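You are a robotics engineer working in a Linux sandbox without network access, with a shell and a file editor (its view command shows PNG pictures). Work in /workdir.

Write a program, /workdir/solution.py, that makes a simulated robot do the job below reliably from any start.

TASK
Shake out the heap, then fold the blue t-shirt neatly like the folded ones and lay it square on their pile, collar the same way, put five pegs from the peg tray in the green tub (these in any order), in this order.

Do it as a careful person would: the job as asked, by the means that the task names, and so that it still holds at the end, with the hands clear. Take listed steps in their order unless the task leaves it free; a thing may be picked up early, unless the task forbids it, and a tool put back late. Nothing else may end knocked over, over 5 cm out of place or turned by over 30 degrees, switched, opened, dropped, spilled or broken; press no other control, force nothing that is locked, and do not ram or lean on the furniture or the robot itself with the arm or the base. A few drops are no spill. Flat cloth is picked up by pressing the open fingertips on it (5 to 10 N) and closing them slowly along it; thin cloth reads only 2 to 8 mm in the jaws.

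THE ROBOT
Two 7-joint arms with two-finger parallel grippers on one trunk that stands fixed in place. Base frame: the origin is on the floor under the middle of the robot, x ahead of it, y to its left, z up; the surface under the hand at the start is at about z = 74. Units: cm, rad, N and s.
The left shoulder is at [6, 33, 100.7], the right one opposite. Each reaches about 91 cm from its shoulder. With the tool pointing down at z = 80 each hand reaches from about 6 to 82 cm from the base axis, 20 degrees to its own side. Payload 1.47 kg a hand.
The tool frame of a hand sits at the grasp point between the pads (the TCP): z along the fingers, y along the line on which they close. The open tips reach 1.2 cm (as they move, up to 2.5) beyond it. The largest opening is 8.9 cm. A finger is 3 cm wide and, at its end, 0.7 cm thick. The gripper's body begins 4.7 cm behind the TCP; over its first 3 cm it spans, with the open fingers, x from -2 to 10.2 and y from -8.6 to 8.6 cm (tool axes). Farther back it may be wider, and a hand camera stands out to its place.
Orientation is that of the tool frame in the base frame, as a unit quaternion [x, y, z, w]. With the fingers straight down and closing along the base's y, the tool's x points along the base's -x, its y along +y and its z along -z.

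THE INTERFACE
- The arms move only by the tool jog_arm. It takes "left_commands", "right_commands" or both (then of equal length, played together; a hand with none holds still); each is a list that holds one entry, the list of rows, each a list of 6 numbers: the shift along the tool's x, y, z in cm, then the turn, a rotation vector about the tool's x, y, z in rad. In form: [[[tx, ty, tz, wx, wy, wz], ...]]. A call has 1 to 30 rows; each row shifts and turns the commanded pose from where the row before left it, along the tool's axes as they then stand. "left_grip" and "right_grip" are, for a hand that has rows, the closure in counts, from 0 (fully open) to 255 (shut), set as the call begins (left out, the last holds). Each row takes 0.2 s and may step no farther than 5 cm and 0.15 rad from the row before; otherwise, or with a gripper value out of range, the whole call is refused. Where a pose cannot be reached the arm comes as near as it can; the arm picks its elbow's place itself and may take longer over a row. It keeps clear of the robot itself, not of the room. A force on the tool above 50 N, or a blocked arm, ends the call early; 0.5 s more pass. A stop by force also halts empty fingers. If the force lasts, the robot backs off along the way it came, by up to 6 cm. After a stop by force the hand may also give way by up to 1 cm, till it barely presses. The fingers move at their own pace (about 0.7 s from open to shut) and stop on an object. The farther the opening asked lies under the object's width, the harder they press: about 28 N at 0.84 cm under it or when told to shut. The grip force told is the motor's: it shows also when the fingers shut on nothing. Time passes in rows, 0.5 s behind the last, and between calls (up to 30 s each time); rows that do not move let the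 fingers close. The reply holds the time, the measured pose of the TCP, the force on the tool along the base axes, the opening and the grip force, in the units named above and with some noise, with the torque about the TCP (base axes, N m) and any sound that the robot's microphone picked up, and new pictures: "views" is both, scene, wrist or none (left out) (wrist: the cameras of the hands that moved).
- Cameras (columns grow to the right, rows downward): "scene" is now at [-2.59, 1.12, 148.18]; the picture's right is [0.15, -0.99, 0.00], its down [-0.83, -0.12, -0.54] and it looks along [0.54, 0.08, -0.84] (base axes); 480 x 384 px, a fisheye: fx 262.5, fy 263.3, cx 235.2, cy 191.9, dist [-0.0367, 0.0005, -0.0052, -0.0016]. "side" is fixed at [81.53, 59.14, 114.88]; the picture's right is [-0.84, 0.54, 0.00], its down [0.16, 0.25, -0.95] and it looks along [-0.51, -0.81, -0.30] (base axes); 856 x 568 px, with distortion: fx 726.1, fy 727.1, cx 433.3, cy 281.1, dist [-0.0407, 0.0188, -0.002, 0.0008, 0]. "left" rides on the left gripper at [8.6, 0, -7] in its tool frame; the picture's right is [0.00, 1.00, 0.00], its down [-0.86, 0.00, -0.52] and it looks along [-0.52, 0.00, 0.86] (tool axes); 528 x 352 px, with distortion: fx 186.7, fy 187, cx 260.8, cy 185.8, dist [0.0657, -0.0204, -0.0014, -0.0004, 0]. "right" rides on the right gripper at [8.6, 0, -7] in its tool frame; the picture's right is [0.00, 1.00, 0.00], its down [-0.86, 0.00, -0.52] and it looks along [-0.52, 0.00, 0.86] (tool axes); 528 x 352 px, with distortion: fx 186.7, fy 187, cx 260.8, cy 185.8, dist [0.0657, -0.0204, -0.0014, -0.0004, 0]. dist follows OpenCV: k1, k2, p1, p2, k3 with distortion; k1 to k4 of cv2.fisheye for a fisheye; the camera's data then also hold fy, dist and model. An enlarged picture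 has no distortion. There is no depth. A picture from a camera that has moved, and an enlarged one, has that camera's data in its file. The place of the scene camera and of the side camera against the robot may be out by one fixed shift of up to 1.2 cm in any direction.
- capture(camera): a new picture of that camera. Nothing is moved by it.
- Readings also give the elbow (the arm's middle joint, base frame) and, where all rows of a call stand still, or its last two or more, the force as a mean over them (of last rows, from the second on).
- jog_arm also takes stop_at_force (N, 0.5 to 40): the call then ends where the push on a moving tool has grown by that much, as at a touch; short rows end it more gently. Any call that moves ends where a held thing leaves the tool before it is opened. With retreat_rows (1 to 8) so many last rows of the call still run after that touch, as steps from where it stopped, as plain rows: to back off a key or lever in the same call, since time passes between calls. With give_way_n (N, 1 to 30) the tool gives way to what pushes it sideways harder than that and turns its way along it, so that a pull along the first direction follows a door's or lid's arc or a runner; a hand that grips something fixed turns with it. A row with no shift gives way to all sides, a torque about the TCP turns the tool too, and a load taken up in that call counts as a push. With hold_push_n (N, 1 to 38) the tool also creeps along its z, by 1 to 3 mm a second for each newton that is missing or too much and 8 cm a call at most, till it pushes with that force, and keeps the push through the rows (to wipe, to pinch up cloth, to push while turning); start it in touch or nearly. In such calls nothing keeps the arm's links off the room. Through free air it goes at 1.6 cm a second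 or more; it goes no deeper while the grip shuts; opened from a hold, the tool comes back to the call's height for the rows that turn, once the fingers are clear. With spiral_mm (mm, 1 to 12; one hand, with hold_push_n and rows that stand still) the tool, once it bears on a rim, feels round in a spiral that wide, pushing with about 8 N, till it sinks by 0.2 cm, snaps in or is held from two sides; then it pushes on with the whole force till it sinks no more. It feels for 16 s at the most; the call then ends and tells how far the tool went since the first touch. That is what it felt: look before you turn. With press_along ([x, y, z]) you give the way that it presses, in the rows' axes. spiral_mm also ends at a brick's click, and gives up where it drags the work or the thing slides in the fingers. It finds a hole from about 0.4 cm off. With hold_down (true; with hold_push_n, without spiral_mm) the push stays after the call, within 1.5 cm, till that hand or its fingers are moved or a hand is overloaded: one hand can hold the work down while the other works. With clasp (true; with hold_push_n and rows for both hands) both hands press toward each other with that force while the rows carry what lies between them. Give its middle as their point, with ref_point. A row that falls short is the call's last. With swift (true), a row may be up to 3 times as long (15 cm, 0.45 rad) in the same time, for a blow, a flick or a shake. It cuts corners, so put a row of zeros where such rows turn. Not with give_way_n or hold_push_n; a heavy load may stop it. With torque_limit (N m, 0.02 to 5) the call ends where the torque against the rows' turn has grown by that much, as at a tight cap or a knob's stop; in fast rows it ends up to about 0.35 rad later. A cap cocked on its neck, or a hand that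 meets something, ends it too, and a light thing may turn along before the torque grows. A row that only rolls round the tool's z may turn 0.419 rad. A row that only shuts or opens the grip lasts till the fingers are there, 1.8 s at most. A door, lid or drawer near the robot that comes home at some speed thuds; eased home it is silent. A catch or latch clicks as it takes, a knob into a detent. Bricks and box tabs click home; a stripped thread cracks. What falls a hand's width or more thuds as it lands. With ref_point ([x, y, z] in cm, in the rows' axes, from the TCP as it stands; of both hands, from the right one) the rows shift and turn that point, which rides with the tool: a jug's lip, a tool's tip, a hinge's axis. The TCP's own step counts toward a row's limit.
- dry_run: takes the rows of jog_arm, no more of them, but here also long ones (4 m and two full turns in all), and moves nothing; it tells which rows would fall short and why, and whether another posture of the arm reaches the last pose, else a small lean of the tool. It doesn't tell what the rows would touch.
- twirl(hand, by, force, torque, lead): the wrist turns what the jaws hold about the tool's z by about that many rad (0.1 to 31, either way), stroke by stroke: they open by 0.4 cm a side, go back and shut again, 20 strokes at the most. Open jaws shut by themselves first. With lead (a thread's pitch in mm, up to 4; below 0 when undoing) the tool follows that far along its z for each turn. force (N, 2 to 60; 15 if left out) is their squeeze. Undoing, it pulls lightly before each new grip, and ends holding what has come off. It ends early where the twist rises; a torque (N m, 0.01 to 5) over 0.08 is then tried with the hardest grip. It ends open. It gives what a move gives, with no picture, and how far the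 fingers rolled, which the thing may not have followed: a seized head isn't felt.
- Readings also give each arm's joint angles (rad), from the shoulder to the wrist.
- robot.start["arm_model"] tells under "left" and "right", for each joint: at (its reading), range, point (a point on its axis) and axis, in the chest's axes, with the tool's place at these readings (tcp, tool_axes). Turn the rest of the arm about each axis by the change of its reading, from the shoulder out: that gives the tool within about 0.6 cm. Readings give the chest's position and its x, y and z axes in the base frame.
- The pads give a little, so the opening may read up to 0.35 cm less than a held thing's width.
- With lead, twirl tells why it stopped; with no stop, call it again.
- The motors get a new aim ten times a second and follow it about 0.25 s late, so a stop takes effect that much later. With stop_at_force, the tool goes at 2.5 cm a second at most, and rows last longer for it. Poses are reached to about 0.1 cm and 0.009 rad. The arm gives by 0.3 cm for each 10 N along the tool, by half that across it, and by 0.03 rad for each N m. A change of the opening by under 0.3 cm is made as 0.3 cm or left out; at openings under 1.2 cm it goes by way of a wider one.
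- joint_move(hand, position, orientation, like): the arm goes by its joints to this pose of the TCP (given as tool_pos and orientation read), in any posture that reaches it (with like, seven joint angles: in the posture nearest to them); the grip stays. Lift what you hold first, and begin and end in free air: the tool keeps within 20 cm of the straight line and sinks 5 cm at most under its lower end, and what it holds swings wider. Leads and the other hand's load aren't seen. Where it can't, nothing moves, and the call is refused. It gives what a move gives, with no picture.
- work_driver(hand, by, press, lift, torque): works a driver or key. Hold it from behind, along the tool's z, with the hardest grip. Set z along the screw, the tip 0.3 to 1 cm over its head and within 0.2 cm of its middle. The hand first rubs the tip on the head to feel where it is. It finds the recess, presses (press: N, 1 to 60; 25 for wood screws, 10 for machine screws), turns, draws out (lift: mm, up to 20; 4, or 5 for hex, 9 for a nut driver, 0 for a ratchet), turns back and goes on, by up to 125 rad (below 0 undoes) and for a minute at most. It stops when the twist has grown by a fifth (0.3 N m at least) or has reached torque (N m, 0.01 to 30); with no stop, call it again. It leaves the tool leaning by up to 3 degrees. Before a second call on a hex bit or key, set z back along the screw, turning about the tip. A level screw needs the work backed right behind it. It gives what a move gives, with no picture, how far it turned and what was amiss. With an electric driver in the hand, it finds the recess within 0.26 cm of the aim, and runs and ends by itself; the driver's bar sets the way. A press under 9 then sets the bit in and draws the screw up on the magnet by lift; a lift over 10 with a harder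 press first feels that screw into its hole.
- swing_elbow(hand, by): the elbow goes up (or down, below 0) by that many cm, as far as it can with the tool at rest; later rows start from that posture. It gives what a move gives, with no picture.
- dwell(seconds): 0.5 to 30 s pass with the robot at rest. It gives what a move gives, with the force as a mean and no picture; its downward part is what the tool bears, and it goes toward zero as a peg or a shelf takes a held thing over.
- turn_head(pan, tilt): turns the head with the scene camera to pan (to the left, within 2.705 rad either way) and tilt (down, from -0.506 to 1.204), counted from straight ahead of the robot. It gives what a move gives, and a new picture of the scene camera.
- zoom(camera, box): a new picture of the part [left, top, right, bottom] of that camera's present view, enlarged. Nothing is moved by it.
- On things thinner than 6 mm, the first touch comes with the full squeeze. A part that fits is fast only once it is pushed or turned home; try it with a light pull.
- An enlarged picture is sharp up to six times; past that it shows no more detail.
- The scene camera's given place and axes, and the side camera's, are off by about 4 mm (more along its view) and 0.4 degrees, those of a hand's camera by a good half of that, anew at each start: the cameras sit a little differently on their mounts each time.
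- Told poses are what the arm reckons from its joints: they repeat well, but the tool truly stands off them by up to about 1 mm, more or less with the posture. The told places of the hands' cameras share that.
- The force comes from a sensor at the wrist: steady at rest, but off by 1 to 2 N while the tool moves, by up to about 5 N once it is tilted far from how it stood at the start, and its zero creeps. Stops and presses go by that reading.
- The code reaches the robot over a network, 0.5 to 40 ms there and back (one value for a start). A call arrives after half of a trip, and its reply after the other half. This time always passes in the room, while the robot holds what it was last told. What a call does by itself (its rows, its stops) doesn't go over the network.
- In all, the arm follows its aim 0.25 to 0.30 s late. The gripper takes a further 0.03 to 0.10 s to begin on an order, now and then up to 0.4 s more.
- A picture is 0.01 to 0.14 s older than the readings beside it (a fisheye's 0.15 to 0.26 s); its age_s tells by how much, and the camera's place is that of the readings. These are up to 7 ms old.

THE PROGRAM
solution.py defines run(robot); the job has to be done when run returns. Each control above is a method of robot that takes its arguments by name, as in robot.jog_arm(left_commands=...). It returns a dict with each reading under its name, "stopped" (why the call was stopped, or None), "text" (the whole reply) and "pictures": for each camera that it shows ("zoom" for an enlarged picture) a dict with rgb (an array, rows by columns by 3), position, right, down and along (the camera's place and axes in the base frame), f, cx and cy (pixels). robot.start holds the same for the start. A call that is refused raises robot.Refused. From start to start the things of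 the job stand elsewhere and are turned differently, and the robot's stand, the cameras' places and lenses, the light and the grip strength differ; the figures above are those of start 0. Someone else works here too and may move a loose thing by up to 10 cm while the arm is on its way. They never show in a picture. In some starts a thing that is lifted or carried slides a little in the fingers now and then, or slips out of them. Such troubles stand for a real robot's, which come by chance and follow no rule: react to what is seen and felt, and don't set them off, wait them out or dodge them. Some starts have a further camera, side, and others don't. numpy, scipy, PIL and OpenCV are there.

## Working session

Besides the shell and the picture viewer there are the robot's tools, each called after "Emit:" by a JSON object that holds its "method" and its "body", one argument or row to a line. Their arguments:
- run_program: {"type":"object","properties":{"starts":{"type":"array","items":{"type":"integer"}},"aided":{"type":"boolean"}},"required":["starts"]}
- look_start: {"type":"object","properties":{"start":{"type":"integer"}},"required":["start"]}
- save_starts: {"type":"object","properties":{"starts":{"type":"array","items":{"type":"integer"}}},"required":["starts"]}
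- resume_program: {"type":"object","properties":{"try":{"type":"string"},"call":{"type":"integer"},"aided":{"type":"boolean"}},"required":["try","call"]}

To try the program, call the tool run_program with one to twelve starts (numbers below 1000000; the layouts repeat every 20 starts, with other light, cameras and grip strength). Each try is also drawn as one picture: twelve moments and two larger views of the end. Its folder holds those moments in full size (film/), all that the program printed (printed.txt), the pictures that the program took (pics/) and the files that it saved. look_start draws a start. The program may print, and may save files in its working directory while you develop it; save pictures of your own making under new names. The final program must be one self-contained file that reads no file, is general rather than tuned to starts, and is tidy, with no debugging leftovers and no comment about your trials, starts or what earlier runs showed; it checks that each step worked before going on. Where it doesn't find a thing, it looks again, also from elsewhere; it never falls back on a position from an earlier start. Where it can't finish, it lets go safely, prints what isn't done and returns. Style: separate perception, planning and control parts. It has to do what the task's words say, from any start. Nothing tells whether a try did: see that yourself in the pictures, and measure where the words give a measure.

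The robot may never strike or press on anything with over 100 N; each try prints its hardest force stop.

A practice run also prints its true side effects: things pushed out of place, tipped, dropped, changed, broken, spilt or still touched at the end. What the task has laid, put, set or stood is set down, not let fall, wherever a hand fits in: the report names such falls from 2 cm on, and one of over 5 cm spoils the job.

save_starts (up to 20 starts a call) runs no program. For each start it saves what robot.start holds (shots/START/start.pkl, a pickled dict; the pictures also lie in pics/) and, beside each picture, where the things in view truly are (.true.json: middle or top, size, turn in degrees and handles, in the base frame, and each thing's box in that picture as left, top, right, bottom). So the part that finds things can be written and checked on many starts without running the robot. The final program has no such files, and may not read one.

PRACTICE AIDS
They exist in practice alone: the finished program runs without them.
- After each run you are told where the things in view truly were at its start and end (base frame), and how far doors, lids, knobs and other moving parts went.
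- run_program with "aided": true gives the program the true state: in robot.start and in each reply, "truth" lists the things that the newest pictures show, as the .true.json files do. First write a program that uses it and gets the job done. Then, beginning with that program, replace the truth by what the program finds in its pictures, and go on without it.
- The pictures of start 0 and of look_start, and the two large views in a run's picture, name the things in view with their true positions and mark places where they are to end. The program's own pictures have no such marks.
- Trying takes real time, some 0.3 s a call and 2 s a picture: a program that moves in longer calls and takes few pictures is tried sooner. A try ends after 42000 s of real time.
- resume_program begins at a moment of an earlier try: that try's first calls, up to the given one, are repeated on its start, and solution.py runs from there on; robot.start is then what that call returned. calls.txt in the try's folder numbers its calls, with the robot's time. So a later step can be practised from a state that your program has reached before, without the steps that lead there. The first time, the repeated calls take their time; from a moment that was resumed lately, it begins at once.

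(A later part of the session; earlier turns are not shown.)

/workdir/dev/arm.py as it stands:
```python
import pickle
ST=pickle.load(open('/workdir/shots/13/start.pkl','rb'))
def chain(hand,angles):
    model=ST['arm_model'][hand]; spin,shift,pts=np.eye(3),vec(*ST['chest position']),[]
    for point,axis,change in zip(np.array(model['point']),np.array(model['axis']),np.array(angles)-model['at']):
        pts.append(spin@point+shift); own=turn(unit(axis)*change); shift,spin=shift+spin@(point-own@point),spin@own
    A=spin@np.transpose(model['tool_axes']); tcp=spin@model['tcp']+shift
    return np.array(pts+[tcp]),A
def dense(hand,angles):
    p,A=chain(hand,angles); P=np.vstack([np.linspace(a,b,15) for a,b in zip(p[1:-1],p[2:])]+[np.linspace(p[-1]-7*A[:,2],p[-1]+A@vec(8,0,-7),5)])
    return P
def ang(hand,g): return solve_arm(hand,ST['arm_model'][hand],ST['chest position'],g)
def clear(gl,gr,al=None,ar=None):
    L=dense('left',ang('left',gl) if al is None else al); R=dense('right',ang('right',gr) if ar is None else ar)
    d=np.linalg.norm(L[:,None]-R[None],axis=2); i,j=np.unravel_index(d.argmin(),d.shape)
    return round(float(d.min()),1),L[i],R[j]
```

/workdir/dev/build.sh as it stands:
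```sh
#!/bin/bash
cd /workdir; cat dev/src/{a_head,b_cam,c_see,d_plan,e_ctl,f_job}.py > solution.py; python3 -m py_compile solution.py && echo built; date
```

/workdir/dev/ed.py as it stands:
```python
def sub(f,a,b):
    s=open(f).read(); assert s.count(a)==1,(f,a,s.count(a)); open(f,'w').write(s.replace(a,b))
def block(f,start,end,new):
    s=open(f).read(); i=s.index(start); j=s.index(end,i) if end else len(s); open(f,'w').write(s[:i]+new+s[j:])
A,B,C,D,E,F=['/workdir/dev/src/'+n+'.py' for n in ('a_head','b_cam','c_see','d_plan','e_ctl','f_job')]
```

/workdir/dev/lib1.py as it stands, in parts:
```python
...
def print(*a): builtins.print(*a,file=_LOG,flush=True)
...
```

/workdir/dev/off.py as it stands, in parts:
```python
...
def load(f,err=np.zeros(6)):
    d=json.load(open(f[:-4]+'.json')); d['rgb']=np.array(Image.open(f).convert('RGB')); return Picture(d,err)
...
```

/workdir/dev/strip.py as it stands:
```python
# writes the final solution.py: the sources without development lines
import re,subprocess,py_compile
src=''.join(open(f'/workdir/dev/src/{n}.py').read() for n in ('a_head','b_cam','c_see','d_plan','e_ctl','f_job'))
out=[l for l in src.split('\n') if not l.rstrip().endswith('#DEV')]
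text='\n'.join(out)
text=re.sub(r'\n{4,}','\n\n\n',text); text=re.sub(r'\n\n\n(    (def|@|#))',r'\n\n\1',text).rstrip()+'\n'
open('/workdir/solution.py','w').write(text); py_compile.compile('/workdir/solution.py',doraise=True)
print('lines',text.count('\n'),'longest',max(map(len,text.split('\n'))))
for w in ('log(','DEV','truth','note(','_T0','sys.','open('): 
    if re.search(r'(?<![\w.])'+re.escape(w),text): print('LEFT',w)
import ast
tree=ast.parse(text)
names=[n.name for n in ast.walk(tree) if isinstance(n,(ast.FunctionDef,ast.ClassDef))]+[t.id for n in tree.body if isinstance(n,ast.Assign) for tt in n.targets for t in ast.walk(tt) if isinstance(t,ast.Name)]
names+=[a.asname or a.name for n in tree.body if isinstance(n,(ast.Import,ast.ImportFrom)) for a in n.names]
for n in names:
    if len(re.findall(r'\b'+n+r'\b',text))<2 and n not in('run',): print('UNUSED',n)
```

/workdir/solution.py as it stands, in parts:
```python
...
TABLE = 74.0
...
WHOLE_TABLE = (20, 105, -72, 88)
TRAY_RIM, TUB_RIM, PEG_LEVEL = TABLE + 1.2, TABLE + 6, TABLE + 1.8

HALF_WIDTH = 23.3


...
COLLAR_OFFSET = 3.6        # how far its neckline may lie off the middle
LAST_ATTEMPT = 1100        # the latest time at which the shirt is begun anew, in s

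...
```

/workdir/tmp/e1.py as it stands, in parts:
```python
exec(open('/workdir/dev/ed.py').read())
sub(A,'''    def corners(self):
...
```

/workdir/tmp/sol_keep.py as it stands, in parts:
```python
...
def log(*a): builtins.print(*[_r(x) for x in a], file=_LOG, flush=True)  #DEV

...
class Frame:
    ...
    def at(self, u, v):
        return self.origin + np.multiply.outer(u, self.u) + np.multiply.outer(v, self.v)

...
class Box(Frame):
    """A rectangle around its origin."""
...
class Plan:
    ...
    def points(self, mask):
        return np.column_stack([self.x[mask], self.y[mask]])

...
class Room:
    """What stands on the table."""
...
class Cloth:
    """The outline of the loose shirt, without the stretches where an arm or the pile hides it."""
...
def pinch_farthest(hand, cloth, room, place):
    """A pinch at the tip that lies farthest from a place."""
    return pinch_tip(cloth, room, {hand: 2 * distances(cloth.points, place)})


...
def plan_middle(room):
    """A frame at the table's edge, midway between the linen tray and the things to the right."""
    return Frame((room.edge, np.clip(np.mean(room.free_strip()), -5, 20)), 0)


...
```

```bash
cd /workdir; cat > tmp/e9.py <<'EOF'
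exec(open('/workdir/dev/ed.py').read())
sub(F, "LAST_ATTEMPT = 1100 ", "LAST_ATTEMPT = 1000 ")
s=open(C).read().rstrip('\n')+'\n\n\n'; open(C,'w').write(s)
sub(C, '''TRAY_RIM, TUB_RIM, PEG_LEVEL = TABLE + 1.2, TABLE + 6, TABLE + 1.8

HALF_WIDTH = 23.3
''', '''TRAY_RIM, TUB_RIM, PEG_LEVEL = TABLE + 1.2, TABLE + 6, TABLE + 1.8
HALF_WIDTH = 23.3  # of the shirt's body
''')
EOF
python3 tmp/e9.py
# exercise the redo branch offline with the DEV build
bash dev/build.sh; (cd tmp; for v in 0 6; do V=$v python3 /workdir/dev/fake.py 2>&1 | tail -2; grep -cE "cleared" log.txt; grep -E "Traceback|TROUBLE|AMISS" log.txt | head -3; done)
python3 dev/strip.py; python3 tmp/fake_final.py 2>&1 | tail -2; cp solution.py tmp/final_v8.py; rm -rf dev/src_v8b; cp -r dev/src dev/src_v8b
grep -nE "DEV|log\(|inject|truth|pickle|open\(|note\(" solution.py; python3 -m pyflakes solution.py 2>&1 | head; sed -n 568,582p solution.py; tail -30 solution.py
```

```text
built
[526 834.7s 36] end L [ 42.  48. 102.] 8.0 [ -0.  -31.2  -0. ] R [ 42. -32. 102.] 2.66 [ 0.  31.2  0. ] j1j3 [-0.2 -0.2] [0. 0.]
rows 834.7 tray <[52.  59.8] 2.9 [39. 34.]>
0
[325 487.6s 23] end L [ 42.  48. 102.] 8.0 [ -0.  -31.2  -0. ] R [ 42. -32. 102.] 2.66 [ 0.  31.2  0. ] j1j3 [-0.2 -0.2] [0. 0.]
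rows 487.6 tray <[52.  59.9] 2.9 [39. 34.]>
0
lines 1784 longest 127
   FAKE peg off [-0.03078505  0.00619338]
rows 430.1 tray <__main__.Box object at 0x7fa588478f50>
237:    ratio = np.log((smooth[..., channel] + 8) / (smooth[..., against] + 8))
290:    light = np.log(plan.rgb.mean(2) + 10)
561:        one, other = (blur(light, 1.5) - blur(light, 6) for light in np.log(np.mean(seen, -1) + 5))
569:    light = np.log(plan.rgb.mean(2).astype(np.float32) + 5)
1241:    def shake_open(self, offset):
1262:            span = self.shake_open(offset)
python3.13: No module named pyflakes
    plan = Plan(picture, z, window(collar.at(6, 0), 15 + within), 0.1)
    light = np.log(plan.rgb.mean(2).astype(np.float32) + 5)
    seams = np.clip(cv2.GaussianBlur(light, (0, 0), 4.5) - cv2.GaussianBlur(light, (0, 0), 1.2), -0.05, 0.05)
    depth, middle, bend, v = np.meshgrid(np.arange(5.5, 11, 0.1), np.arange(-within, within + 0.1, 0.5),
                                         np.arange(0.05, 0.13, 0.01), np.linspace(-6, 6, 40), indexing="ij")
    contrast = plan.values(seams, collar.at(depth - bend * v ** 2, middle + v)).mean(-1)
    best = np.unravel_index(np.argmax(contrast), contrast.shape)
    return float(contrast[best]), vec(depth[best][0], middle[best][0])


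# ---------------------------------------------------------------- planning

TIP = 2.5          # how far the nearly shut fingertips reach beyond the TCP
STRETCH = 61.5     # the longest distance from shoulder to wrist that is used
REACH = 84.0       # how far from its shoulder a hand can pinch on the table
        return amiss

    def attempt(self, step):
        """Does a step. Where it can't be done, lets go and gives the reason."""
        try:
            step()
        except Trouble as trouble:
            self.let_go()
            return str(trouble)
        return None

    def do(self):
        """Does the whole task. Gives what is not done."""
        lost = self.attempt(self.survey)
        if lost:
            return [lost, "the shirt is not folded", "the pegs are not in the tub"]
        undone = [self.shirt()]
        if self.attempt(self.return_tray):
            undone.append("the linen tray is not back in its place")
        if not self.stacked:
            undone.append("the shirt is not on the pile, and so the pegs are left in their tray")
        else:
            undone.append(self.attempt(self.put_pegs))
        return [reason for reason in undone if reason]


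def run(robot):
    job = Job(robot)
    for reason in job.do():
        print("Not done:", reason)
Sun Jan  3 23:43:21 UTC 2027
```

```bash
cd /workdir; cat dev/off.py; grep -h "^survey" runs/044_start109/log.txt | cut -c1-300
```

```text
import json,sys,glob
from PIL import Image
exec(open('/workdir/dev/src/a_head.py').read().replace("open('log.txt', 'w')","sys.stdout"))
for _f in ('b_cam','c_see','d_plan'):
    try: exec(open(f'/workdir/dev/src/{_f}.py').read())
    except FileNotFoundError: pass
def load(f,err=np.zeros(6)):
    d=json.load(open(f[:-4]+'.json')); d['rgb']=np.array(Image.open(f).convert('RGB')); return Picture(d,err)
def show(rgb,f='/workdir/tmp/a.png'): Image.fromarray(rgb).save(f)
survey edge 27.0 top 78.35 pile <[50.8 62.7] -7.1 [34.2 26.9]> tray <[50.8 62.7] -7.1 [36.2 33.5]> pegs <[ 38.2 -28.6] 13.3 [15.1 21.2]> tub <[ 56.5 -28.7] 1.8 [12.5 15.1]> middle <[27.  13.6] 0.0 > lane <[31.5 16.1] 0.0 >
```

```bash
cd /workdir; cat > tmp/t9.py <<'EOF'
exec(open('/workdir/dev/off.py').read())
import re
for s,p in ((109,'274'),(137,'046'),(121,'045')):
    l=[x for x in open(f'runs/044_start{s}/log.txt') if x.startswith('survey')][0]
    n=[float(x) for x in re.findall(r'-?\d+\.\d*',l)]
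    B=lambda i: Box(n[i:i+2],np.radians(n[i+2]),n[i+3:i+5])
    room=Room(n[0],B(2),n[1],B(7),B(12),B(17),5)
    c=Cloth(load(f'runs/044_start{s}/pics/{p}_zoom.png'),room,[])
    pi=pinch_farthest('left',c,room,plan_middle(room).at(60,0))
    print(s,np.ptp(c.points[:,0]),pi.point)
EOF
python3 tmp/t9.py; cd tmp; cp ../solution.py sol_keep.py; cd ..; bash dev/build.sh >/dev/null; (cd tmp; V=6 python3 /workdir/dev/fake.py 2>&1 | grep -E "cleared|laid down|Traceback|TROUBLE" | cut -c1-80); cp tmp/final_v8.py solution.py; cmp solution.py tmp/sol_keep.py && echo final in place
```

```text
109 28.188733871231648 [70.5 -5.2]
137 46.855932002303874 [33.7 14.8]
121 58.47750370444618 [36.4 20.1]
[29 36.4s 4] cleared L [ 42.  48. 102.] 8.0 [  0.3 -10.2  13.7] R [ 43.   10.7 1
[36 46.9s 4] laid down L [ 42.  48. 102.] 3.03 [ -0.  -31.2  -0. ] R [ 42. -32. 
[44 64.2s 5] cleared L [ 42.9  14.7 152. ] 0.5 [ -0.3 -15.  -16.1] R [ 42. -32. 
[51 75.1s 5] laid down L [ 42.  48. 102.] 3.03 [ -0.  -31.2  -0. ] R [ 42. -32. 
final in place
```

Emit:
{"method": "run_program", "body": {
  "starts": [200,202,204,205,207,211,216,218,221,226,229,237]
}}

```text
start 200: the program ran to its end; ended at 525 s after 290 calls; force stops 0; side effects: none; picture: runs/046_start200/film.png
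truly, at the start (base frame, cm): blue t-shirt middle [56.3, 10.1, 78.4], its own corners (two of the hem, then the upper outer ends) [[65.8, 11.0, 74.5], [55.3, 8.3, 74.2], [64.3, 22.8, 75.1], [63.3, 4.2, 74.1]], the middle of its top edge [45.4, 13.3, 74.5], 12% lying open; peg middle [40.6, -37.0, 75.3], turned -94.0 degrees; tub top [56.5, -30.6, 74.4], turned -90.0 degrees; peg middle [40.5, -25.0, 75.3], turned -84.0 degrees; peg middle [42.2, -33.0, 75.3], turned -86.0 degrees; peg middle [41.3, -29.0, 75.3], turned -93.0 degrees; peg middle [41.4, -41.0, 75.3], turned -87.0 degrees; peg tray middle [41.4, -33.0, 74.6], turned -89.0 degrees; green tub middle [56.5, -30.6, 77.0], turned -90.0 degrees
truly, at the end (base frame, cm): blue t-shirt middle [48.2, 58.3, 79.7], its own corners (two of the hem, then the upper outer ends) [[61.7, 59.9, 78.6], [57.5, 45.8, 80.2], [54.1, 62.7, 79.7], [50.9, 57.9, 78.5]], the middle of its top edge [67.1, 56.4, 78.6], 28% lying open; peg middle [56.6, -34.2, 75.2], turned -103.0 degrees; tub top [56.5, -30.6, 74.4], turned -90.0 degrees; peg middle [56.4, -27.4, 75.2], turned -88.0 degrees; peg middle [56.6, -30.8, 75.2], turned -84.0 degrees; peg middle [57.2, -32.2, 75.2], turned -90.0 degrees; peg middle [56.4, -29.1, 76.1], turned -93.0 degrees; folded t-shirt middle [49.7, 58.4, 77.4], turned -95.0 degrees; peg tray middle [41.4, -33.0, 74.6], turned -89.0 degrees; folded t-shirt middle [50.9, 57.9, 75.4], turned -95.0 degrees; green tub middle [56.5, -30.6, 77.0], turned -90.0 degrees; linen tray middle [50.1, 58.4, 74.6], turned -95.0 degrees

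start 202: the program ran to its end; ended at 553 s after 292 calls; force stops 0; side effects: none; picture: runs/046_start202/film.png
truly, at the start (base frame, cm): blue t-shirt middle [54.7, 19.7, 78.4], its own corners (two of the hem, then the upper outer ends) [[45.2, 18.8, 74.5], [55.7, 21.5, 74.2], [46.7, 7.0, 75.1], [47.7, 25.7, 74.1]], the middle of its top edge [65.6, 16.5, 74.5], 12% lying open; peg middle [37.7, -27.6, 75.3], turned -82.0 degrees; tub top [53.8, -26.7, 74.4], turned -91.0 degrees; peg middle [35.4, -19.7, 75.3], turned -80.0 degrees; peg middle [37.6, -35.6, 75.3], turned -83.0 degrees; peg middle [36.6, -23.6, 75.3], turned -89.0 degrees; peg middle [36.5, -31.7, 75.3], turned -90.0 degrees; peg tray middle [36.9, -27.6, 74.6], turned -85.0 degrees; green tub middle [53.8, -26.7, 77.0], turned -91.0 degrees
truly, at the end (base frame, cm): blue t-shirt middle [50.3, 62.8, 79.8], its own corners (two of the hem, then the upper outer ends) [[63.5, 62.3, 78.6], [61.8, 53.4, 79.4], [54.4, 65.4, 79.7], [50.1, 59.3, 78.5]], the middle of its top edge [68.9, 62.2, 78.7], 27% lying open; peg middle [53.9, -30.3, 75.2], turned -98.0 degrees; tub top [53.8, -26.7, 74.4], turned -91.0 degrees; peg middle [53.8, -23.3, 75.2], turned -87.0 degrees; peg middle [54.2, -26.7, 75.2], turned -90.0 degrees; peg middle [54.2, -28.3, 75.2], turned -97.0 degrees; peg middle [53.8, -24.9, 76.1], turned -92.0 degrees; peg tray middle [36.9, -27.6, 74.6], turned -85.0 degrees; green tub middle [53.8, -26.7, 77.0], turned -91.0 degrees; folded t-shirt middle [51.8, 62.5, 77.4], turned -93.0 degrees; folded t-shirt middle [53.1, 62.3, 75.4], turned -94.0 degrees; linen tray middle [52.2, 62.5, 74.6], turned -93.0 degrees

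start 204: the program ran to its end; ended at 529 s after 292 calls; force stops 0; side effects: none; picture: runs/046_start204/film.png
truly, at the start (base frame, cm): blue t-shirt middle [56.3, 15.1, 78.4], its own corners (two of the hem, then the upper outer ends) [[65.8, 16.0, 74.5], [55.3, 13.3, 74.2], [64.3, 27.8, 75.1], [63.3, 9.2, 74.1]], the middle of its top edge [45.4, 18.3, 74.5], 12% lying open; peg middle [40.8, -26.9, 75.3], turned -85.0 degrees; tub top [57.5, -28.2, 74.4], turned -84.0 degrees; peg middle [39.9, -23.0, 75.3], turned -92.0 degrees; peg middle [40.2, -35.0, 75.3], turned -86.0 degrees; peg middle [39.3, -31.0, 75.3], turned -93.0 degrees; peg middle [39.0, -19.0, 75.3], turned -83.0 degrees; peg tray middle [40.0, -27.0, 74.6], turned -88.0 degrees; green tub middle [57.5, -28.2, 77.0], turned -84.0 degrees
truly, at the end (base frame, cm): blue t-shirt middle [49.2, 61.3, 79.6], its own corners (two of the hem, then the upper outer ends) [[63.4, 63.1, 78.6], [57.6, 48.4, 79.5], [53.1, 64.1, 80.1], [50.9, 59.1, 79.0]], the middle of its top edge [67.6, 61.5, 78.6], 28% lying open; peg middle [58.0, -32.0, 75.2], turned -97.0 degrees; tub top [57.5, -28.2, 74.4], turned -84.0 degrees; peg middle [57.1, -25.0, 75.2], turned -83.0 degrees; peg middle [57.8, -27.7, 75.2], turned -83.0 degrees; peg middle [58.0, -29.3, 75.1], turned 7.0 degrees; peg middle [57.4, -26.3, 76.4], turned -88.0 degrees; peg tray middle [40.0, -27.0, 74.6], turned -88.0 degrees; folded t-shirt middle [49.9, 61.7, 77.4], turned -89.0 degrees; green tub middle [57.5, -28.2, 77.0], turned -84.0 degrees; folded t-shirt middle [51.0, 62.0, 75.4], turned -89.0 degrees; linen tray middle [50.2, 61.8, 74.6], turned -89.0 degrees

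start 205: the program ran to its end; ended at 542 s after 308 calls; force stops 0; side effects: none; picture: runs/046_start205/film.png
truly, at the start (base frame, cm): blue t-shirt middle [49.7, 14.7, 78.4], its own corners (two of the hem, then the upper outer ends) [[40.2, 13.8, 74.5], [50.7, 16.5, 74.2], [41.7, 2.0, 75.1], [42.7, 20.6, 74.1]], the middle of its top edge [60.6, 11.5, 74.5], 12% lying open; peg middle [33.9, -28.7, 75.3], turned 91.0 degrees; tub top [51.8, -33.3, 74.4], turned -92.0 degrees; peg middle [34.5, -44.7, 75.3], turned 94.0 degrees; peg middle [33.7, -40.7, 75.3], turned 85.0 degrees; peg middle [33.0, -36.7, 75.3], turned 92.0 degrees; peg middle [34.6, -32.7, 75.3], turned 84.0 degrees; peg tray middle [33.8, -36.7, 74.6], turned 89.0 degrees; green tub middle [51.8, -33.3, 77.0], turned -92.0 degrees
truly, at the end (base frame, cm): blue t-shirt middle [46.2, 58.5, 79.6], its own corners (two of the hem, then the upper outer ends) [[59.6, 60.3, 78.6], [55.5, 46.3, 79.4], [51.0, 62.9, 79.6], [48.3, 54.1, 79.2]], the middle of its top edge [65.2, 57.0, 78.8], 28% lying open; peg middle [52.2, -37.3, 75.2], turned 92.0 degrees; tub top [52.1, -34.1, 74.4], turned -89.0 degrees; peg middle [52.1, -30.9, 75.2], turned 87.0 degrees; peg middle [51.8, -33.8, 75.2], turned 88.0 degrees; peg middle [52.1, -35.4, 75.1], turned 3.0 degrees; peg middle [52.0, -32.3, 76.3], turned 92.0 degrees; folded t-shirt middle [48.1, 58.8, 77.4], turned -95.0 degrees; green tub middle [52.1, -34.1, 77.0], turned -89.0 degrees; folded t-shirt middle [49.3, 58.3, 75.4], turned -95.0 degrees; peg tray middle [33.8, -36.7, 74.6], turned 89.0 degrees; linen tray middle [48.4, 58.8, 74.6], turned -94.0 degrees

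start 207: the program ran to its end; ended at 1186 s after 640 calls; force stops 1, the hardest at 61 N; side effects: ts linen was pushed out of place; picture: runs/046_start207/film.png
truly, at the start (base frame, cm): blue t-shirt middle [51.3, 5.2, 78.4], its own corners (two of the hem, then the upper outer ends) [[60.8, 6.1, 74.5], [50.3, 3.3, 74.2], [59.3, 17.8, 75.1], [58.3, -0.8, 74.1]], the middle of its top edge [40.4, 8.3, 74.5], 12% lying open; peg middle [32.7, -45.8, 75.3], turned -84.0 degrees; tub top [49.8, -33.6, 74.4], turned -105.0 degrees; peg middle [31.6, -41.8, 75.3], turned -91.0 degrees; peg middle [30.9, -29.9, 75.3], turned -81.0 degrees; peg middle [33.0, -37.7, 75.3], turned -83.0 degrees; peg middle [31.9, -33.8, 75.3], turned -90.0 degrees; peg tray middle [32.2, -37.8, 74.6], turned -86.0 degrees; green tub middle [49.8, -33.6, 77.0], turned -105.0 degrees
truly, at the end (base frame, cm): blue t-shirt middle [52.8, 33.5, 79.7], its own corners (two of the hem, then the upper outer ends) [[51.7, 47.8, 78.6], [63.0, 46.0, 80.3], [53.7, 36.2, 80.5], [52.6, 34.5, 78.5]], the middle of its top edge [52.1, 51.7, 78.6], 28% lying open; peg middle [49.1, -37.0, 75.2], turned -108.0 degrees; tub top [49.8, -33.7, 74.4], turned -105.0 degrees; peg middle [50.9, -29.4, 75.2], turned -105.0 degrees; peg middle [50.1, -33.8, 75.2], turned -106.0 degrees; peg middle [49.4, -35.4, 76.1], turned -103.0 degrees; peg middle [50.5, -31.9, 75.1], turned 168.0 degrees; green tub middle [49.8, -33.7, 77.0], turned -105.0 degrees; folded t-shirt middle [53.0, 35.0, 77.4], turned -1.0 degrees; peg tray middle [32.2, -37.8, 74.6], turned -86.0 degrees; folded t-shirt middle [52.4, 36.3, 75.4], turned -1.0 degrees; linen tray middle [53.5, 35.4, 74.6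], turned 0.0 degrees
Not done: the linen tray is not back in its place

start 211: the program ran to its end; ended at 565 s after 303 calls; force stops 0; side effects: none; picture: runs/046_start211/film.png
truly, at the start (base frame, cm): blue t-shirt middle [54.7, 4.7, 78.4], its own corners (two of the hem, then the upper outer ends) [[45.2, 3.8, 74.5], [55.7, 6.5, 74.2], [46.7, -8.0, 75.1], [47.7, 10.7, 74.1]], the middle of its top edge [65.6, 1.5, 74.5], 12% lying open; peg middle [36.7, -58.8, 75.3], turned 89.0 degrees; tub top [55.1, -38.9, 74.4], turned -87.0 degrees; peg middle [37.9, -46.9, 75.3], turned 79.0 degrees; peg middle [36.3, -54.8, 75.3], turned 80.0 degrees; peg middle [35.9, -50.7, 75.3], turned 87.0 degrees; peg middle [37.5, -42.8, 75.3], turned 86.0 degrees; peg tray middle [36.7, -50.8, 74.6], turned 84.0 degrees; green tub middle [55.1, -38.9, 77.0], turned -87.0 degrees
truly, at the end (base frame, cm): blue t-shirt middle [56.5, 47.5, 79.6], its own corners (two of the hem, then the upper outer ends) [[69.4, 51.0, 78.6], [67.8, 35.1, 79.6], [61.6, 50.9, 80.3], [58.9, 45.2, 79.6]], the middle of its top edge [75.1, 48.8, 78.7], 28% lying open; peg middle [55.1, -42.2, 75.2], turned 92.0 degrees; tub top [55.1, -38.9, 74.4], turned -87.0 degrees; peg middle [54.9, -36.2, 75.2], turned 90.0 degrees; peg middle [55.3, -38.7, 75.2], turned 89.0 degrees; peg middle [55.1, -40.4, 76.1], turned 87.0 degrees; peg middle [55.2, -37.7, 76.8], turned 91.0 degrees; folded t-shirt middle [58.2, 47.4, 77.4], turned -87.0 degrees; green tub middle [55.1, -38.9, 77.0], turned -87.0 degrees; folded t-shirt middle [59.3, 48.1, 75.4], turned -87.0 degrees; linen tray middle [58.5, 47.6, 74.6], turned -86.0 degrees; peg tray middle [36.7, -50.8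, 74.6], turned 84.0 degrees

start 216: the program ran to its end; ended at 519 s after 290 calls; force stops 0; side effects: none; picture: runs/046_start216/film.png
truly, at the start (base frame, cm): blue t-shirt middle [49.7, 9.7, 78.4], its own corners (two of the hem, then the upper outer ends) [[40.2, 8.8, 74.5], [50.7, 11.5, 74.2], [41.7, -3.0, 75.1], [42.7, 15.6, 74.1]], the middle of its top edge [60.6, 6.5, 74.5], 12% lying open; peg middle [35.8, -23.8, 75.3], turned 70.0 degrees; tub top [52.9, -31.2, 74.4], turned -84.0 degrees; peg middle [31.3, -35.0, 75.3], turned 64.0 degrees; peg middle [32.1, -31.0, 75.3], turned 71.0 degrees; peg middle [30.6, -39.0, 75.3], turned 73.0 degrees; peg middle [35.0, -27.9, 75.3], turned 63.0 degrees; peg tray middle [32.8, -31.3, 74.6], turned 68.0 degrees; green tub middle [52.9, -31.2, 77.0], turned -84.0 degrees
truly, at the end (base frame, cm): blue t-shirt middle [45.3, 51.4, 79.7], its own corners (two of the hem, then the upper outer ends) [[58.5, 54.6, 78.6], [53.2, 39.4, 80.6], [51.2, 55.1, 79.6], [47.5, 49.4, 78.5]], the middle of its top edge [64.5, 50.3, 78.7], 29% lying open; peg middle [53.4, -33.7, 75.2], turned 97.0 degrees; tub top [52.9, -31.2, 74.4], turned -84.0 degrees; peg middle [52.8, -27.8, 75.2], turned 94.0 degrees; peg middle [52.7, -29.7, 75.2], turned 93.0 degrees; peg middle [53.1, -31.5, 75.2], turned 95.0 degrees; peg middle [52.9, -29.4, 76.8], turned 94.0 degrees; folded t-shirt middle [46.8, 52.1, 77.4], turned -92.0 degrees; folded t-shirt middle [48.1, 52.1, 75.4], turned -93.0 degrees; green tub middle [52.9, -31.2, 77.0], turned -84.0 degrees; linen tray middle [47.2, 52.2, 74.6], turned -92.0 degrees; peg tray middle [32.8, -31.3, 74.6], turned 68.0 degrees

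start 218: the program ran to its end; ended at 522 s after 287 calls; force stops 0; side effects: none; picture: runs/046_start218/film.png
truly, at the start (base frame, cm): blue t-shirt middle [49.7, 14.7, 78.4], its own corners (two of the hem, then the upper outer ends) [[40.2, 13.8, 74.5], [50.7, 16.5, 74.2], [41.7, 2.0, 75.1], [42.7, 20.6, 74.1]], the middle of its top edge [60.6, 11.5, 74.5], 12% lying open; peg middle [30.2, -30.6, 75.3], turned 112.0 degrees; tub top [53.0, -32.7, 74.4], turned -97.0 degrees; peg middle [32.3, -34.1, 75.3], turned 105.0 degrees; peg middle [32.1, -38.4, 75.3], turned 113.0 degrees; peg middle [34.2, -41.9, 75.3], turned 106.0 degrees; peg middle [36.3, -45.4, 75.3], turned 115.0 degrees; green tub middle [53.0, -32.7, 77.0], turned -97.0 degrees; peg tray middle [32.9, -38.1, 74.6], turned 110.0 degrees
truly, at the end (base frame, cm): blue t-shirt middle [45.2, 58.1, 79.7], its own corners (two of the hem, then the upper outer ends) [[58.6, 60.1, 78.6], [55.3, 46.1, 79.7], [53.1, 59.6, 80.7], [46.2, 55.2, 79.4]], the middle of its top edge [63.5, 58.3, 78.6], 28% lying open; peg middle [52.6, -35.8, 75.2], turned 86.0 degrees; tub top [53.0, -32.7, 74.4], turned -97.0 degrees; peg middle [53.5, -28.8, 75.2], turned 80.0 degrees; peg middle [52.8, -32.6, 75.2], turned 82.0 degrees; peg middle [52.8, -34.3, 76.2], turned 81.0 degrees; peg middle [53.0, -31.1, 75.2], turned 77.0 degrees; folded t-shirt middle [46.1, 58.6, 77.4], turned -92.0 degrees; green tub middle [53.0, -32.7, 77.0], turned -97.0 degrees; folded t-shirt middle [47.4, 58.6, 75.4], turned -92.0 degrees; peg tray middle [32.9, -38.1, 74.6], turned 110.0 degrees; linen tray middle [46.5, 58.7, 74.6], turned -92.0 degrees

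start 221: the program ran to its end; ended at 534 s after 291 calls; force stops 0; side effects: none; picture: runs/046_start221/film.png
truly, at the start (base frame, cm): blue t-shirt middle [54.7, 19.7, 78.4], its own corners (two of the hem, then the upper outer ends) [[45.2, 18.8, 74.5], [55.7, 21.5, 74.2], [46.7, 7.0, 75.1], [47.7, 25.6, 74.1]], the middle of its top edge [65.6, 16.5, 74.5], 12% lying open; peg middle [35.5, -28.1, 75.3], turned -92.0 degrees; tub top [55.8, -22.6, 74.4], turned -76.0 degrees; peg middle [34.3, -44.0, 75.3], turned -95.0 degrees; peg middle [36.1, -36.2, 75.3], turned -94.0 degrees; peg middle [34.0, -40.0, 75.3], turned -102.0 degrees; peg middle [35.8, -32.1, 75.3], turned -101.0 degrees; peg tray middle [35.3, -36.1, 74.6], turned -97.0 degrees; green tub middle [55.8, -22.6, 77.0], turned -76.0 degrees
truly, at the end (base frame, cm): blue t-shirt middle [57.5, 61.5, 79.7], its own corners (two of the hem, then the upper outer ends) [[68.6, 63.2, 78.6], [71.8, 51.4, 80.1], [62.5, 65.4, 79.8], [58.2, 61.1, 78.5]], the middle of its top edge [76.0, 63.6, 78.6], 28% lying open; peg middle [56.7, -25.7, 75.2], turned -80.0 degrees; tub top [55.8, -22.6, 74.4], turned -76.0 degrees; peg middle [55.3, -19.7, 75.2], turned -74.0 degrees; peg middle [56.3, -21.9, 75.2], turned -78.0 degrees; peg middle [56.2, -24.1, 75.1], turned 15.0 degrees; peg middle [55.4, -21.4, 76.8], turned -75.0 degrees; peg tray middle [35.3, -36.1, 74.6], turned -97.0 degrees; green tub middle [55.8, -22.6, 77.0], turned -76.0 degrees; folded t-shirt middle [60.5, 61.6, 77.4], turned -88.0 degrees; folded t-shirt middle [61.6, 62.1, 75.4], turned -88.0 degrees; linen tray middle [60.8, 61.7, 74.6], turned -88.0 degrees

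start 226: the program ran to its end; ended at 565 s after 317 calls; force stops 0; side effects: none; picture: runs/046_start226/film.png
truly, at the start (base frame, cm): blue t-shirt middle [51.3, 5.2, 78.4], its own corners (two of the hem, then the upper outer ends) [[60.8, 6.1, 74.5], [50.3, 3.3, 74.2], [59.3, 17.8, 75.1], [58.3, -0.8, 74.1]], the middle of its top edge [40.4, 8.3, 74.5], 12% lying open; peg middle [33.0, -31.1, 75.3], turned 81.0 degrees; tub top [52.6, -37.7, 74.4], turned -86.0 degrees; peg middle [32.9, -39.2, 75.3], turned 83.0 degrees; peg middle [33.0, -35.1, 75.3], turned 74.0 degrees; peg middle [35.4, -23.4, 75.3], turned 80.0 degrees; peg middle [35.4, -27.5, 75.3], turned 73.0 degrees; green tub middle [52.6, -37.7, 77.0], turned -86.0 degrees; peg tray middle [33.8, -31.2, 74.6], turned 78.0 degrees; laundry basket middle [77.5, -49.8, 78.0], turned -95.0 degrees
truly, at the end (base frame, cm): blue t-shirt middle [46.6, 54.1, 79.5], its own corners (two of the hem, then the upper outer ends) [[61.3, 58.6, 78.6], [55.3, 42.3, 80.1], [51.9, 59.3, 79.3], [49.1, 56.3, 78.5]], the middle of its top edge [65.3, 53.5, 78.8], 29% lying open; peg middle [52.9, -41.2, 75.2], turned 96.0 degrees; tub top [52.6, -37.7, 74.4], turned -86.0 degrees; peg middle [52.1, -34.3, 75.2], turned 94.0 degrees; peg middle [52.5, -37.7, 75.2], turned 94.0 degrees; peg middle [52.5, -39.4, 76.1], turned 91.0 degrees; peg middle [52.4, -36.0, 76.1], turned 99.0 degrees; folded t-shirt middle [47.3, 55.1, 77.4], turned -90.0 degrees; folded t-shirt middle [48.5, 55.2, 75.4], turned -90.0 degrees; green tub middle [52.6, -37.7, 77.0], turned -86.0 degrees; peg tray middle [33.8, -31.2, 74.6], turned 78.0 degrees; linen tray middle [47.7, 55.1, 74.6], turned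 -89.0 degrees

start 229: the program ran to its end; ended at 532 s after 294 calls; force stops 0; side effects: none; picture: runs/046_start229/film.png
truly, at the start (base frame, cm): blue t-shirt middle [56.3, 15.1, 78.4], its own corners (two of the hem, then the upper outer ends) [[65.8, 16.0, 74.5], [55.3, 13.3, 74.2], [64.3, 27.8, 75.1], [63.3, 9.2, 74.1]], the middle of its top edge [45.4, 18.3, 74.5], 12% lying open; peg middle [39.9, -36.3, 75.3], turned -76.0 degrees; tub top [56.7, -28.7, 74.4], turned -89.0 degrees; peg middle [39.0, -28.3, 75.3], turned -75.0 degrees; peg middle [37.4, -24.6, 75.3], turned -82.0 degrees; peg middle [38.2, -32.6, 75.3], turned -83.0 degrees; peg middle [35.7, -20.9, 75.3], turned -73.0 degrees; peg tray middle [38.2, -28.5, 74.6], turned -78.0 degrees; green tub middle [56.7, -28.7, 77.0], turned -89.0 degrees
truly, at the end (base frame, cm): blue t-shirt middle [50.3, 62.3, 79.7], its own corners (two of the hem, then the upper outer ends) [[64.8, 64.1, 78.6], [59.4, 49.8, 80.1], [54.5, 65.5, 79.5], [54.4, 61.3, 78.5]], the middle of its top edge [68.7, 59.2, 78.7], 29% lying open; peg middle [56.9, -32.1, 75.2], turned -101.0 degrees; tub top [56.7, -28.7, 74.4], turned -89.0 degrees; peg middle [56.7, -25.5, 75.2], turned -84.0 degrees; peg middle [57.4, -28.1, 75.2], turned -92.0 degrees; peg middle [57.1, -29.7, 75.1], turned -5.0 degrees; peg middle [56.8, -27.5, 76.8], turned -89.0 degrees; peg tray middle [38.2, -28.5, 74.6], turned -78.0 degrees; folded t-shirt middle [50.6, 62.7, 77.4], turned -96.0 degrees; green tub middle [56.7, -28.7, 77.0], turned -89.0 degrees; folded t-shirt middle [51.8, 62.1, 75.4], turned -97.0 degrees; linen tray middle [51.0, 62.8, 74.6], turned -97.0 degrees

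start 237: the program ran to its end; ended at 547 s after 292 calls; force stops 0; side effects: none; picture: runs/046_start237/film.png
truly, at the start (base frame, cm): blue t-shirt middle [51.3, 15.1, 78.4], its own corners (two of the hem, then the upper outer ends) [[60.8, 16.0, 74.5], [50.3, 13.3, 74.2], [59.3, 27.8, 75.1], [58.3, 9.2, 74.1]], the middle of its top edge [40.4, 18.3, 74.5], 12% lying open; peg middle [34.7, -27.2, 75.3], turned -81.0 degrees; tub top [54.0, -22.9, 74.4], turned -84.0 degrees; peg middle [32.3, -19.4, 75.3], turned -79.0 degrees; peg middle [34.7, -35.2, 75.3], turned -82.0 degrees; peg middle [33.5, -31.3, 75.3], turned -89.0 degrees; peg middle [33.5, -23.3, 75.3], turned -88.0 degrees; peg tray middle [33.9, -27.3, 74.6], turned -84.0 degrees; green tub middle [54.0, -22.9, 77.0], turned -84.0 degrees
truly, at the end (base frame, cm): blue t-shirt middle [48.5, 62.2, 79.6], its own corners (two of the hem, then the upper outer ends) [[61.9, 65.6, 78.6], [55.9, 50.3, 79.3], [55.0, 65.5, 79.5], [51.3, 58.2, 78.5]], the middle of its top edge [67.1, 59.6, 78.6], 29% lying open; peg middle [54.4, -26.4, 75.2], turned -90.0 degrees; tub top [54.0, -22.9, 74.4], turned -84.0 degrees; peg middle [53.9, -19.7, 75.2], turned -82.0 degrees; peg middle [54.3, -22.6, 75.2], turned -84.0 degrees; peg middle [54.4, -24.3, 75.1], turned 1.0 degrees; peg middle [53.7, -21.1, 76.3], turned -87.0 degrees; folded t-shirt middle [49.8, 62.1, 77.4], turned -95.0 degrees; peg tray middle [33.9, -27.3, 74.6], turned -84.0 degrees; green tub middle [54.0, -22.9, 77.0], turned -84.0 degrees; folded t-shirt middle [51.1, 61.7, 75.4], turned -95.0 degrees; linen tray middle [50.2, 62.1, 74.6], turned -94.0 degrees
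```

```bash
cd /workdir; cat tmp/cs.py; python3 tmp/cs.py 046 207 | head -60; grep -n -iE "stop|refus|block" runs/046_start207/calls.txt | cut -c1-220 | tail -60; head -5 runs/046_start207/calls.txt | cut -c1-300
```

```text
import sys
code={'jog_arm':'j','joint_move':'M','zoom':'Z','capture':'C','turn_head':'H','swing_elbow':'E'}
for k in sys.argv[2:]:
    L=[l.split() for l in open(f'/workdir/runs/{sys.argv[1]}_start{k}/calls.txt')]
    out=''
    for c in L:
        if len(c)>3 and c[3] in code:
            ch=code[c[3]]; out+= f' Z{float(c[1]):.0f} ' if ch=='Z' else ch
            if len(c)>4: out+='('+' '.join(c[4:])+')'
    print('==',k); print(out)
== 207
MMH Z8 MjjjjjCjC Z20  Z20 MC Z22 MCM Z25 M Z27  Z27 Mjjjjjj Z51 Mjjjjjjjjjjjjjjjjjjjj Z97 jjMjjjjjjjjjjjjjjjj Z134 jjMMjjjjjjjjjjjj Z168 jjjjjjjjjjjjjjjjjjjjjjjjjjjjjjjjjjjjjjjMM Z228 Mjjjjjj Z248 Mjjjjjjjjjjjjjjjjjj Z287 jjMjjjjjjjjjjjjjjjj Z325 jjMMjjjjjjjjjjjjj Z362 jjjjjjjjjj Z384 jjjjjMM Z398 MjjjM Z410 Mjjjjjj Z431 Mjjjjjjjjjjjjjjjjj Z470 jjMjjjjjjjjjjjjjj Z507 jjMjjjj Z530 Mjjjjjjjjjjjjjjj Z565 jjMjjjjjjjjjjjjjj Z602 jjMjjjj Z626 Mjjjjjjjjjjjjjjjjjj Z670 jjMjjjjjjjjjjjjjjj Z710 jjMMjjjjjjjjjjjj Z746 jjjjjjjjj Z767  Z767 jj Z774 j Z775 j Z776 jjjjMM Z784 MMjjjjj Z802 j Z805 j Z810 jjjjMM Z822 MMjjjjjjjjjMM Z850 jjCMjjjjjjjjMjjjjjjjMjjjjjjjMCjCMjjjjjjjMCM Z946 MMjjjjjjjjjjjjjMjMCMCMjjjjjjMjjjjjjjMCjCMjjjjjjjMCjCMjjjjjjjMCjCMjjjjjjjMCjCMjjjjjjjMCjCjM Z1103 jCjjjjjCjjjjM Z1122 jCjjjjjCjjjjM Z1138 jCjjjjjCjjjjM Z1154 MCjjjjjCjjjjM Z1170 MCjjjjjCjjjjM Z1186 
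1 3.1 s joint_move
2 6.7 s joint_move
3 8.1 s turn_head
4 8.1 s zoom
5 9.3 s joint_move
```

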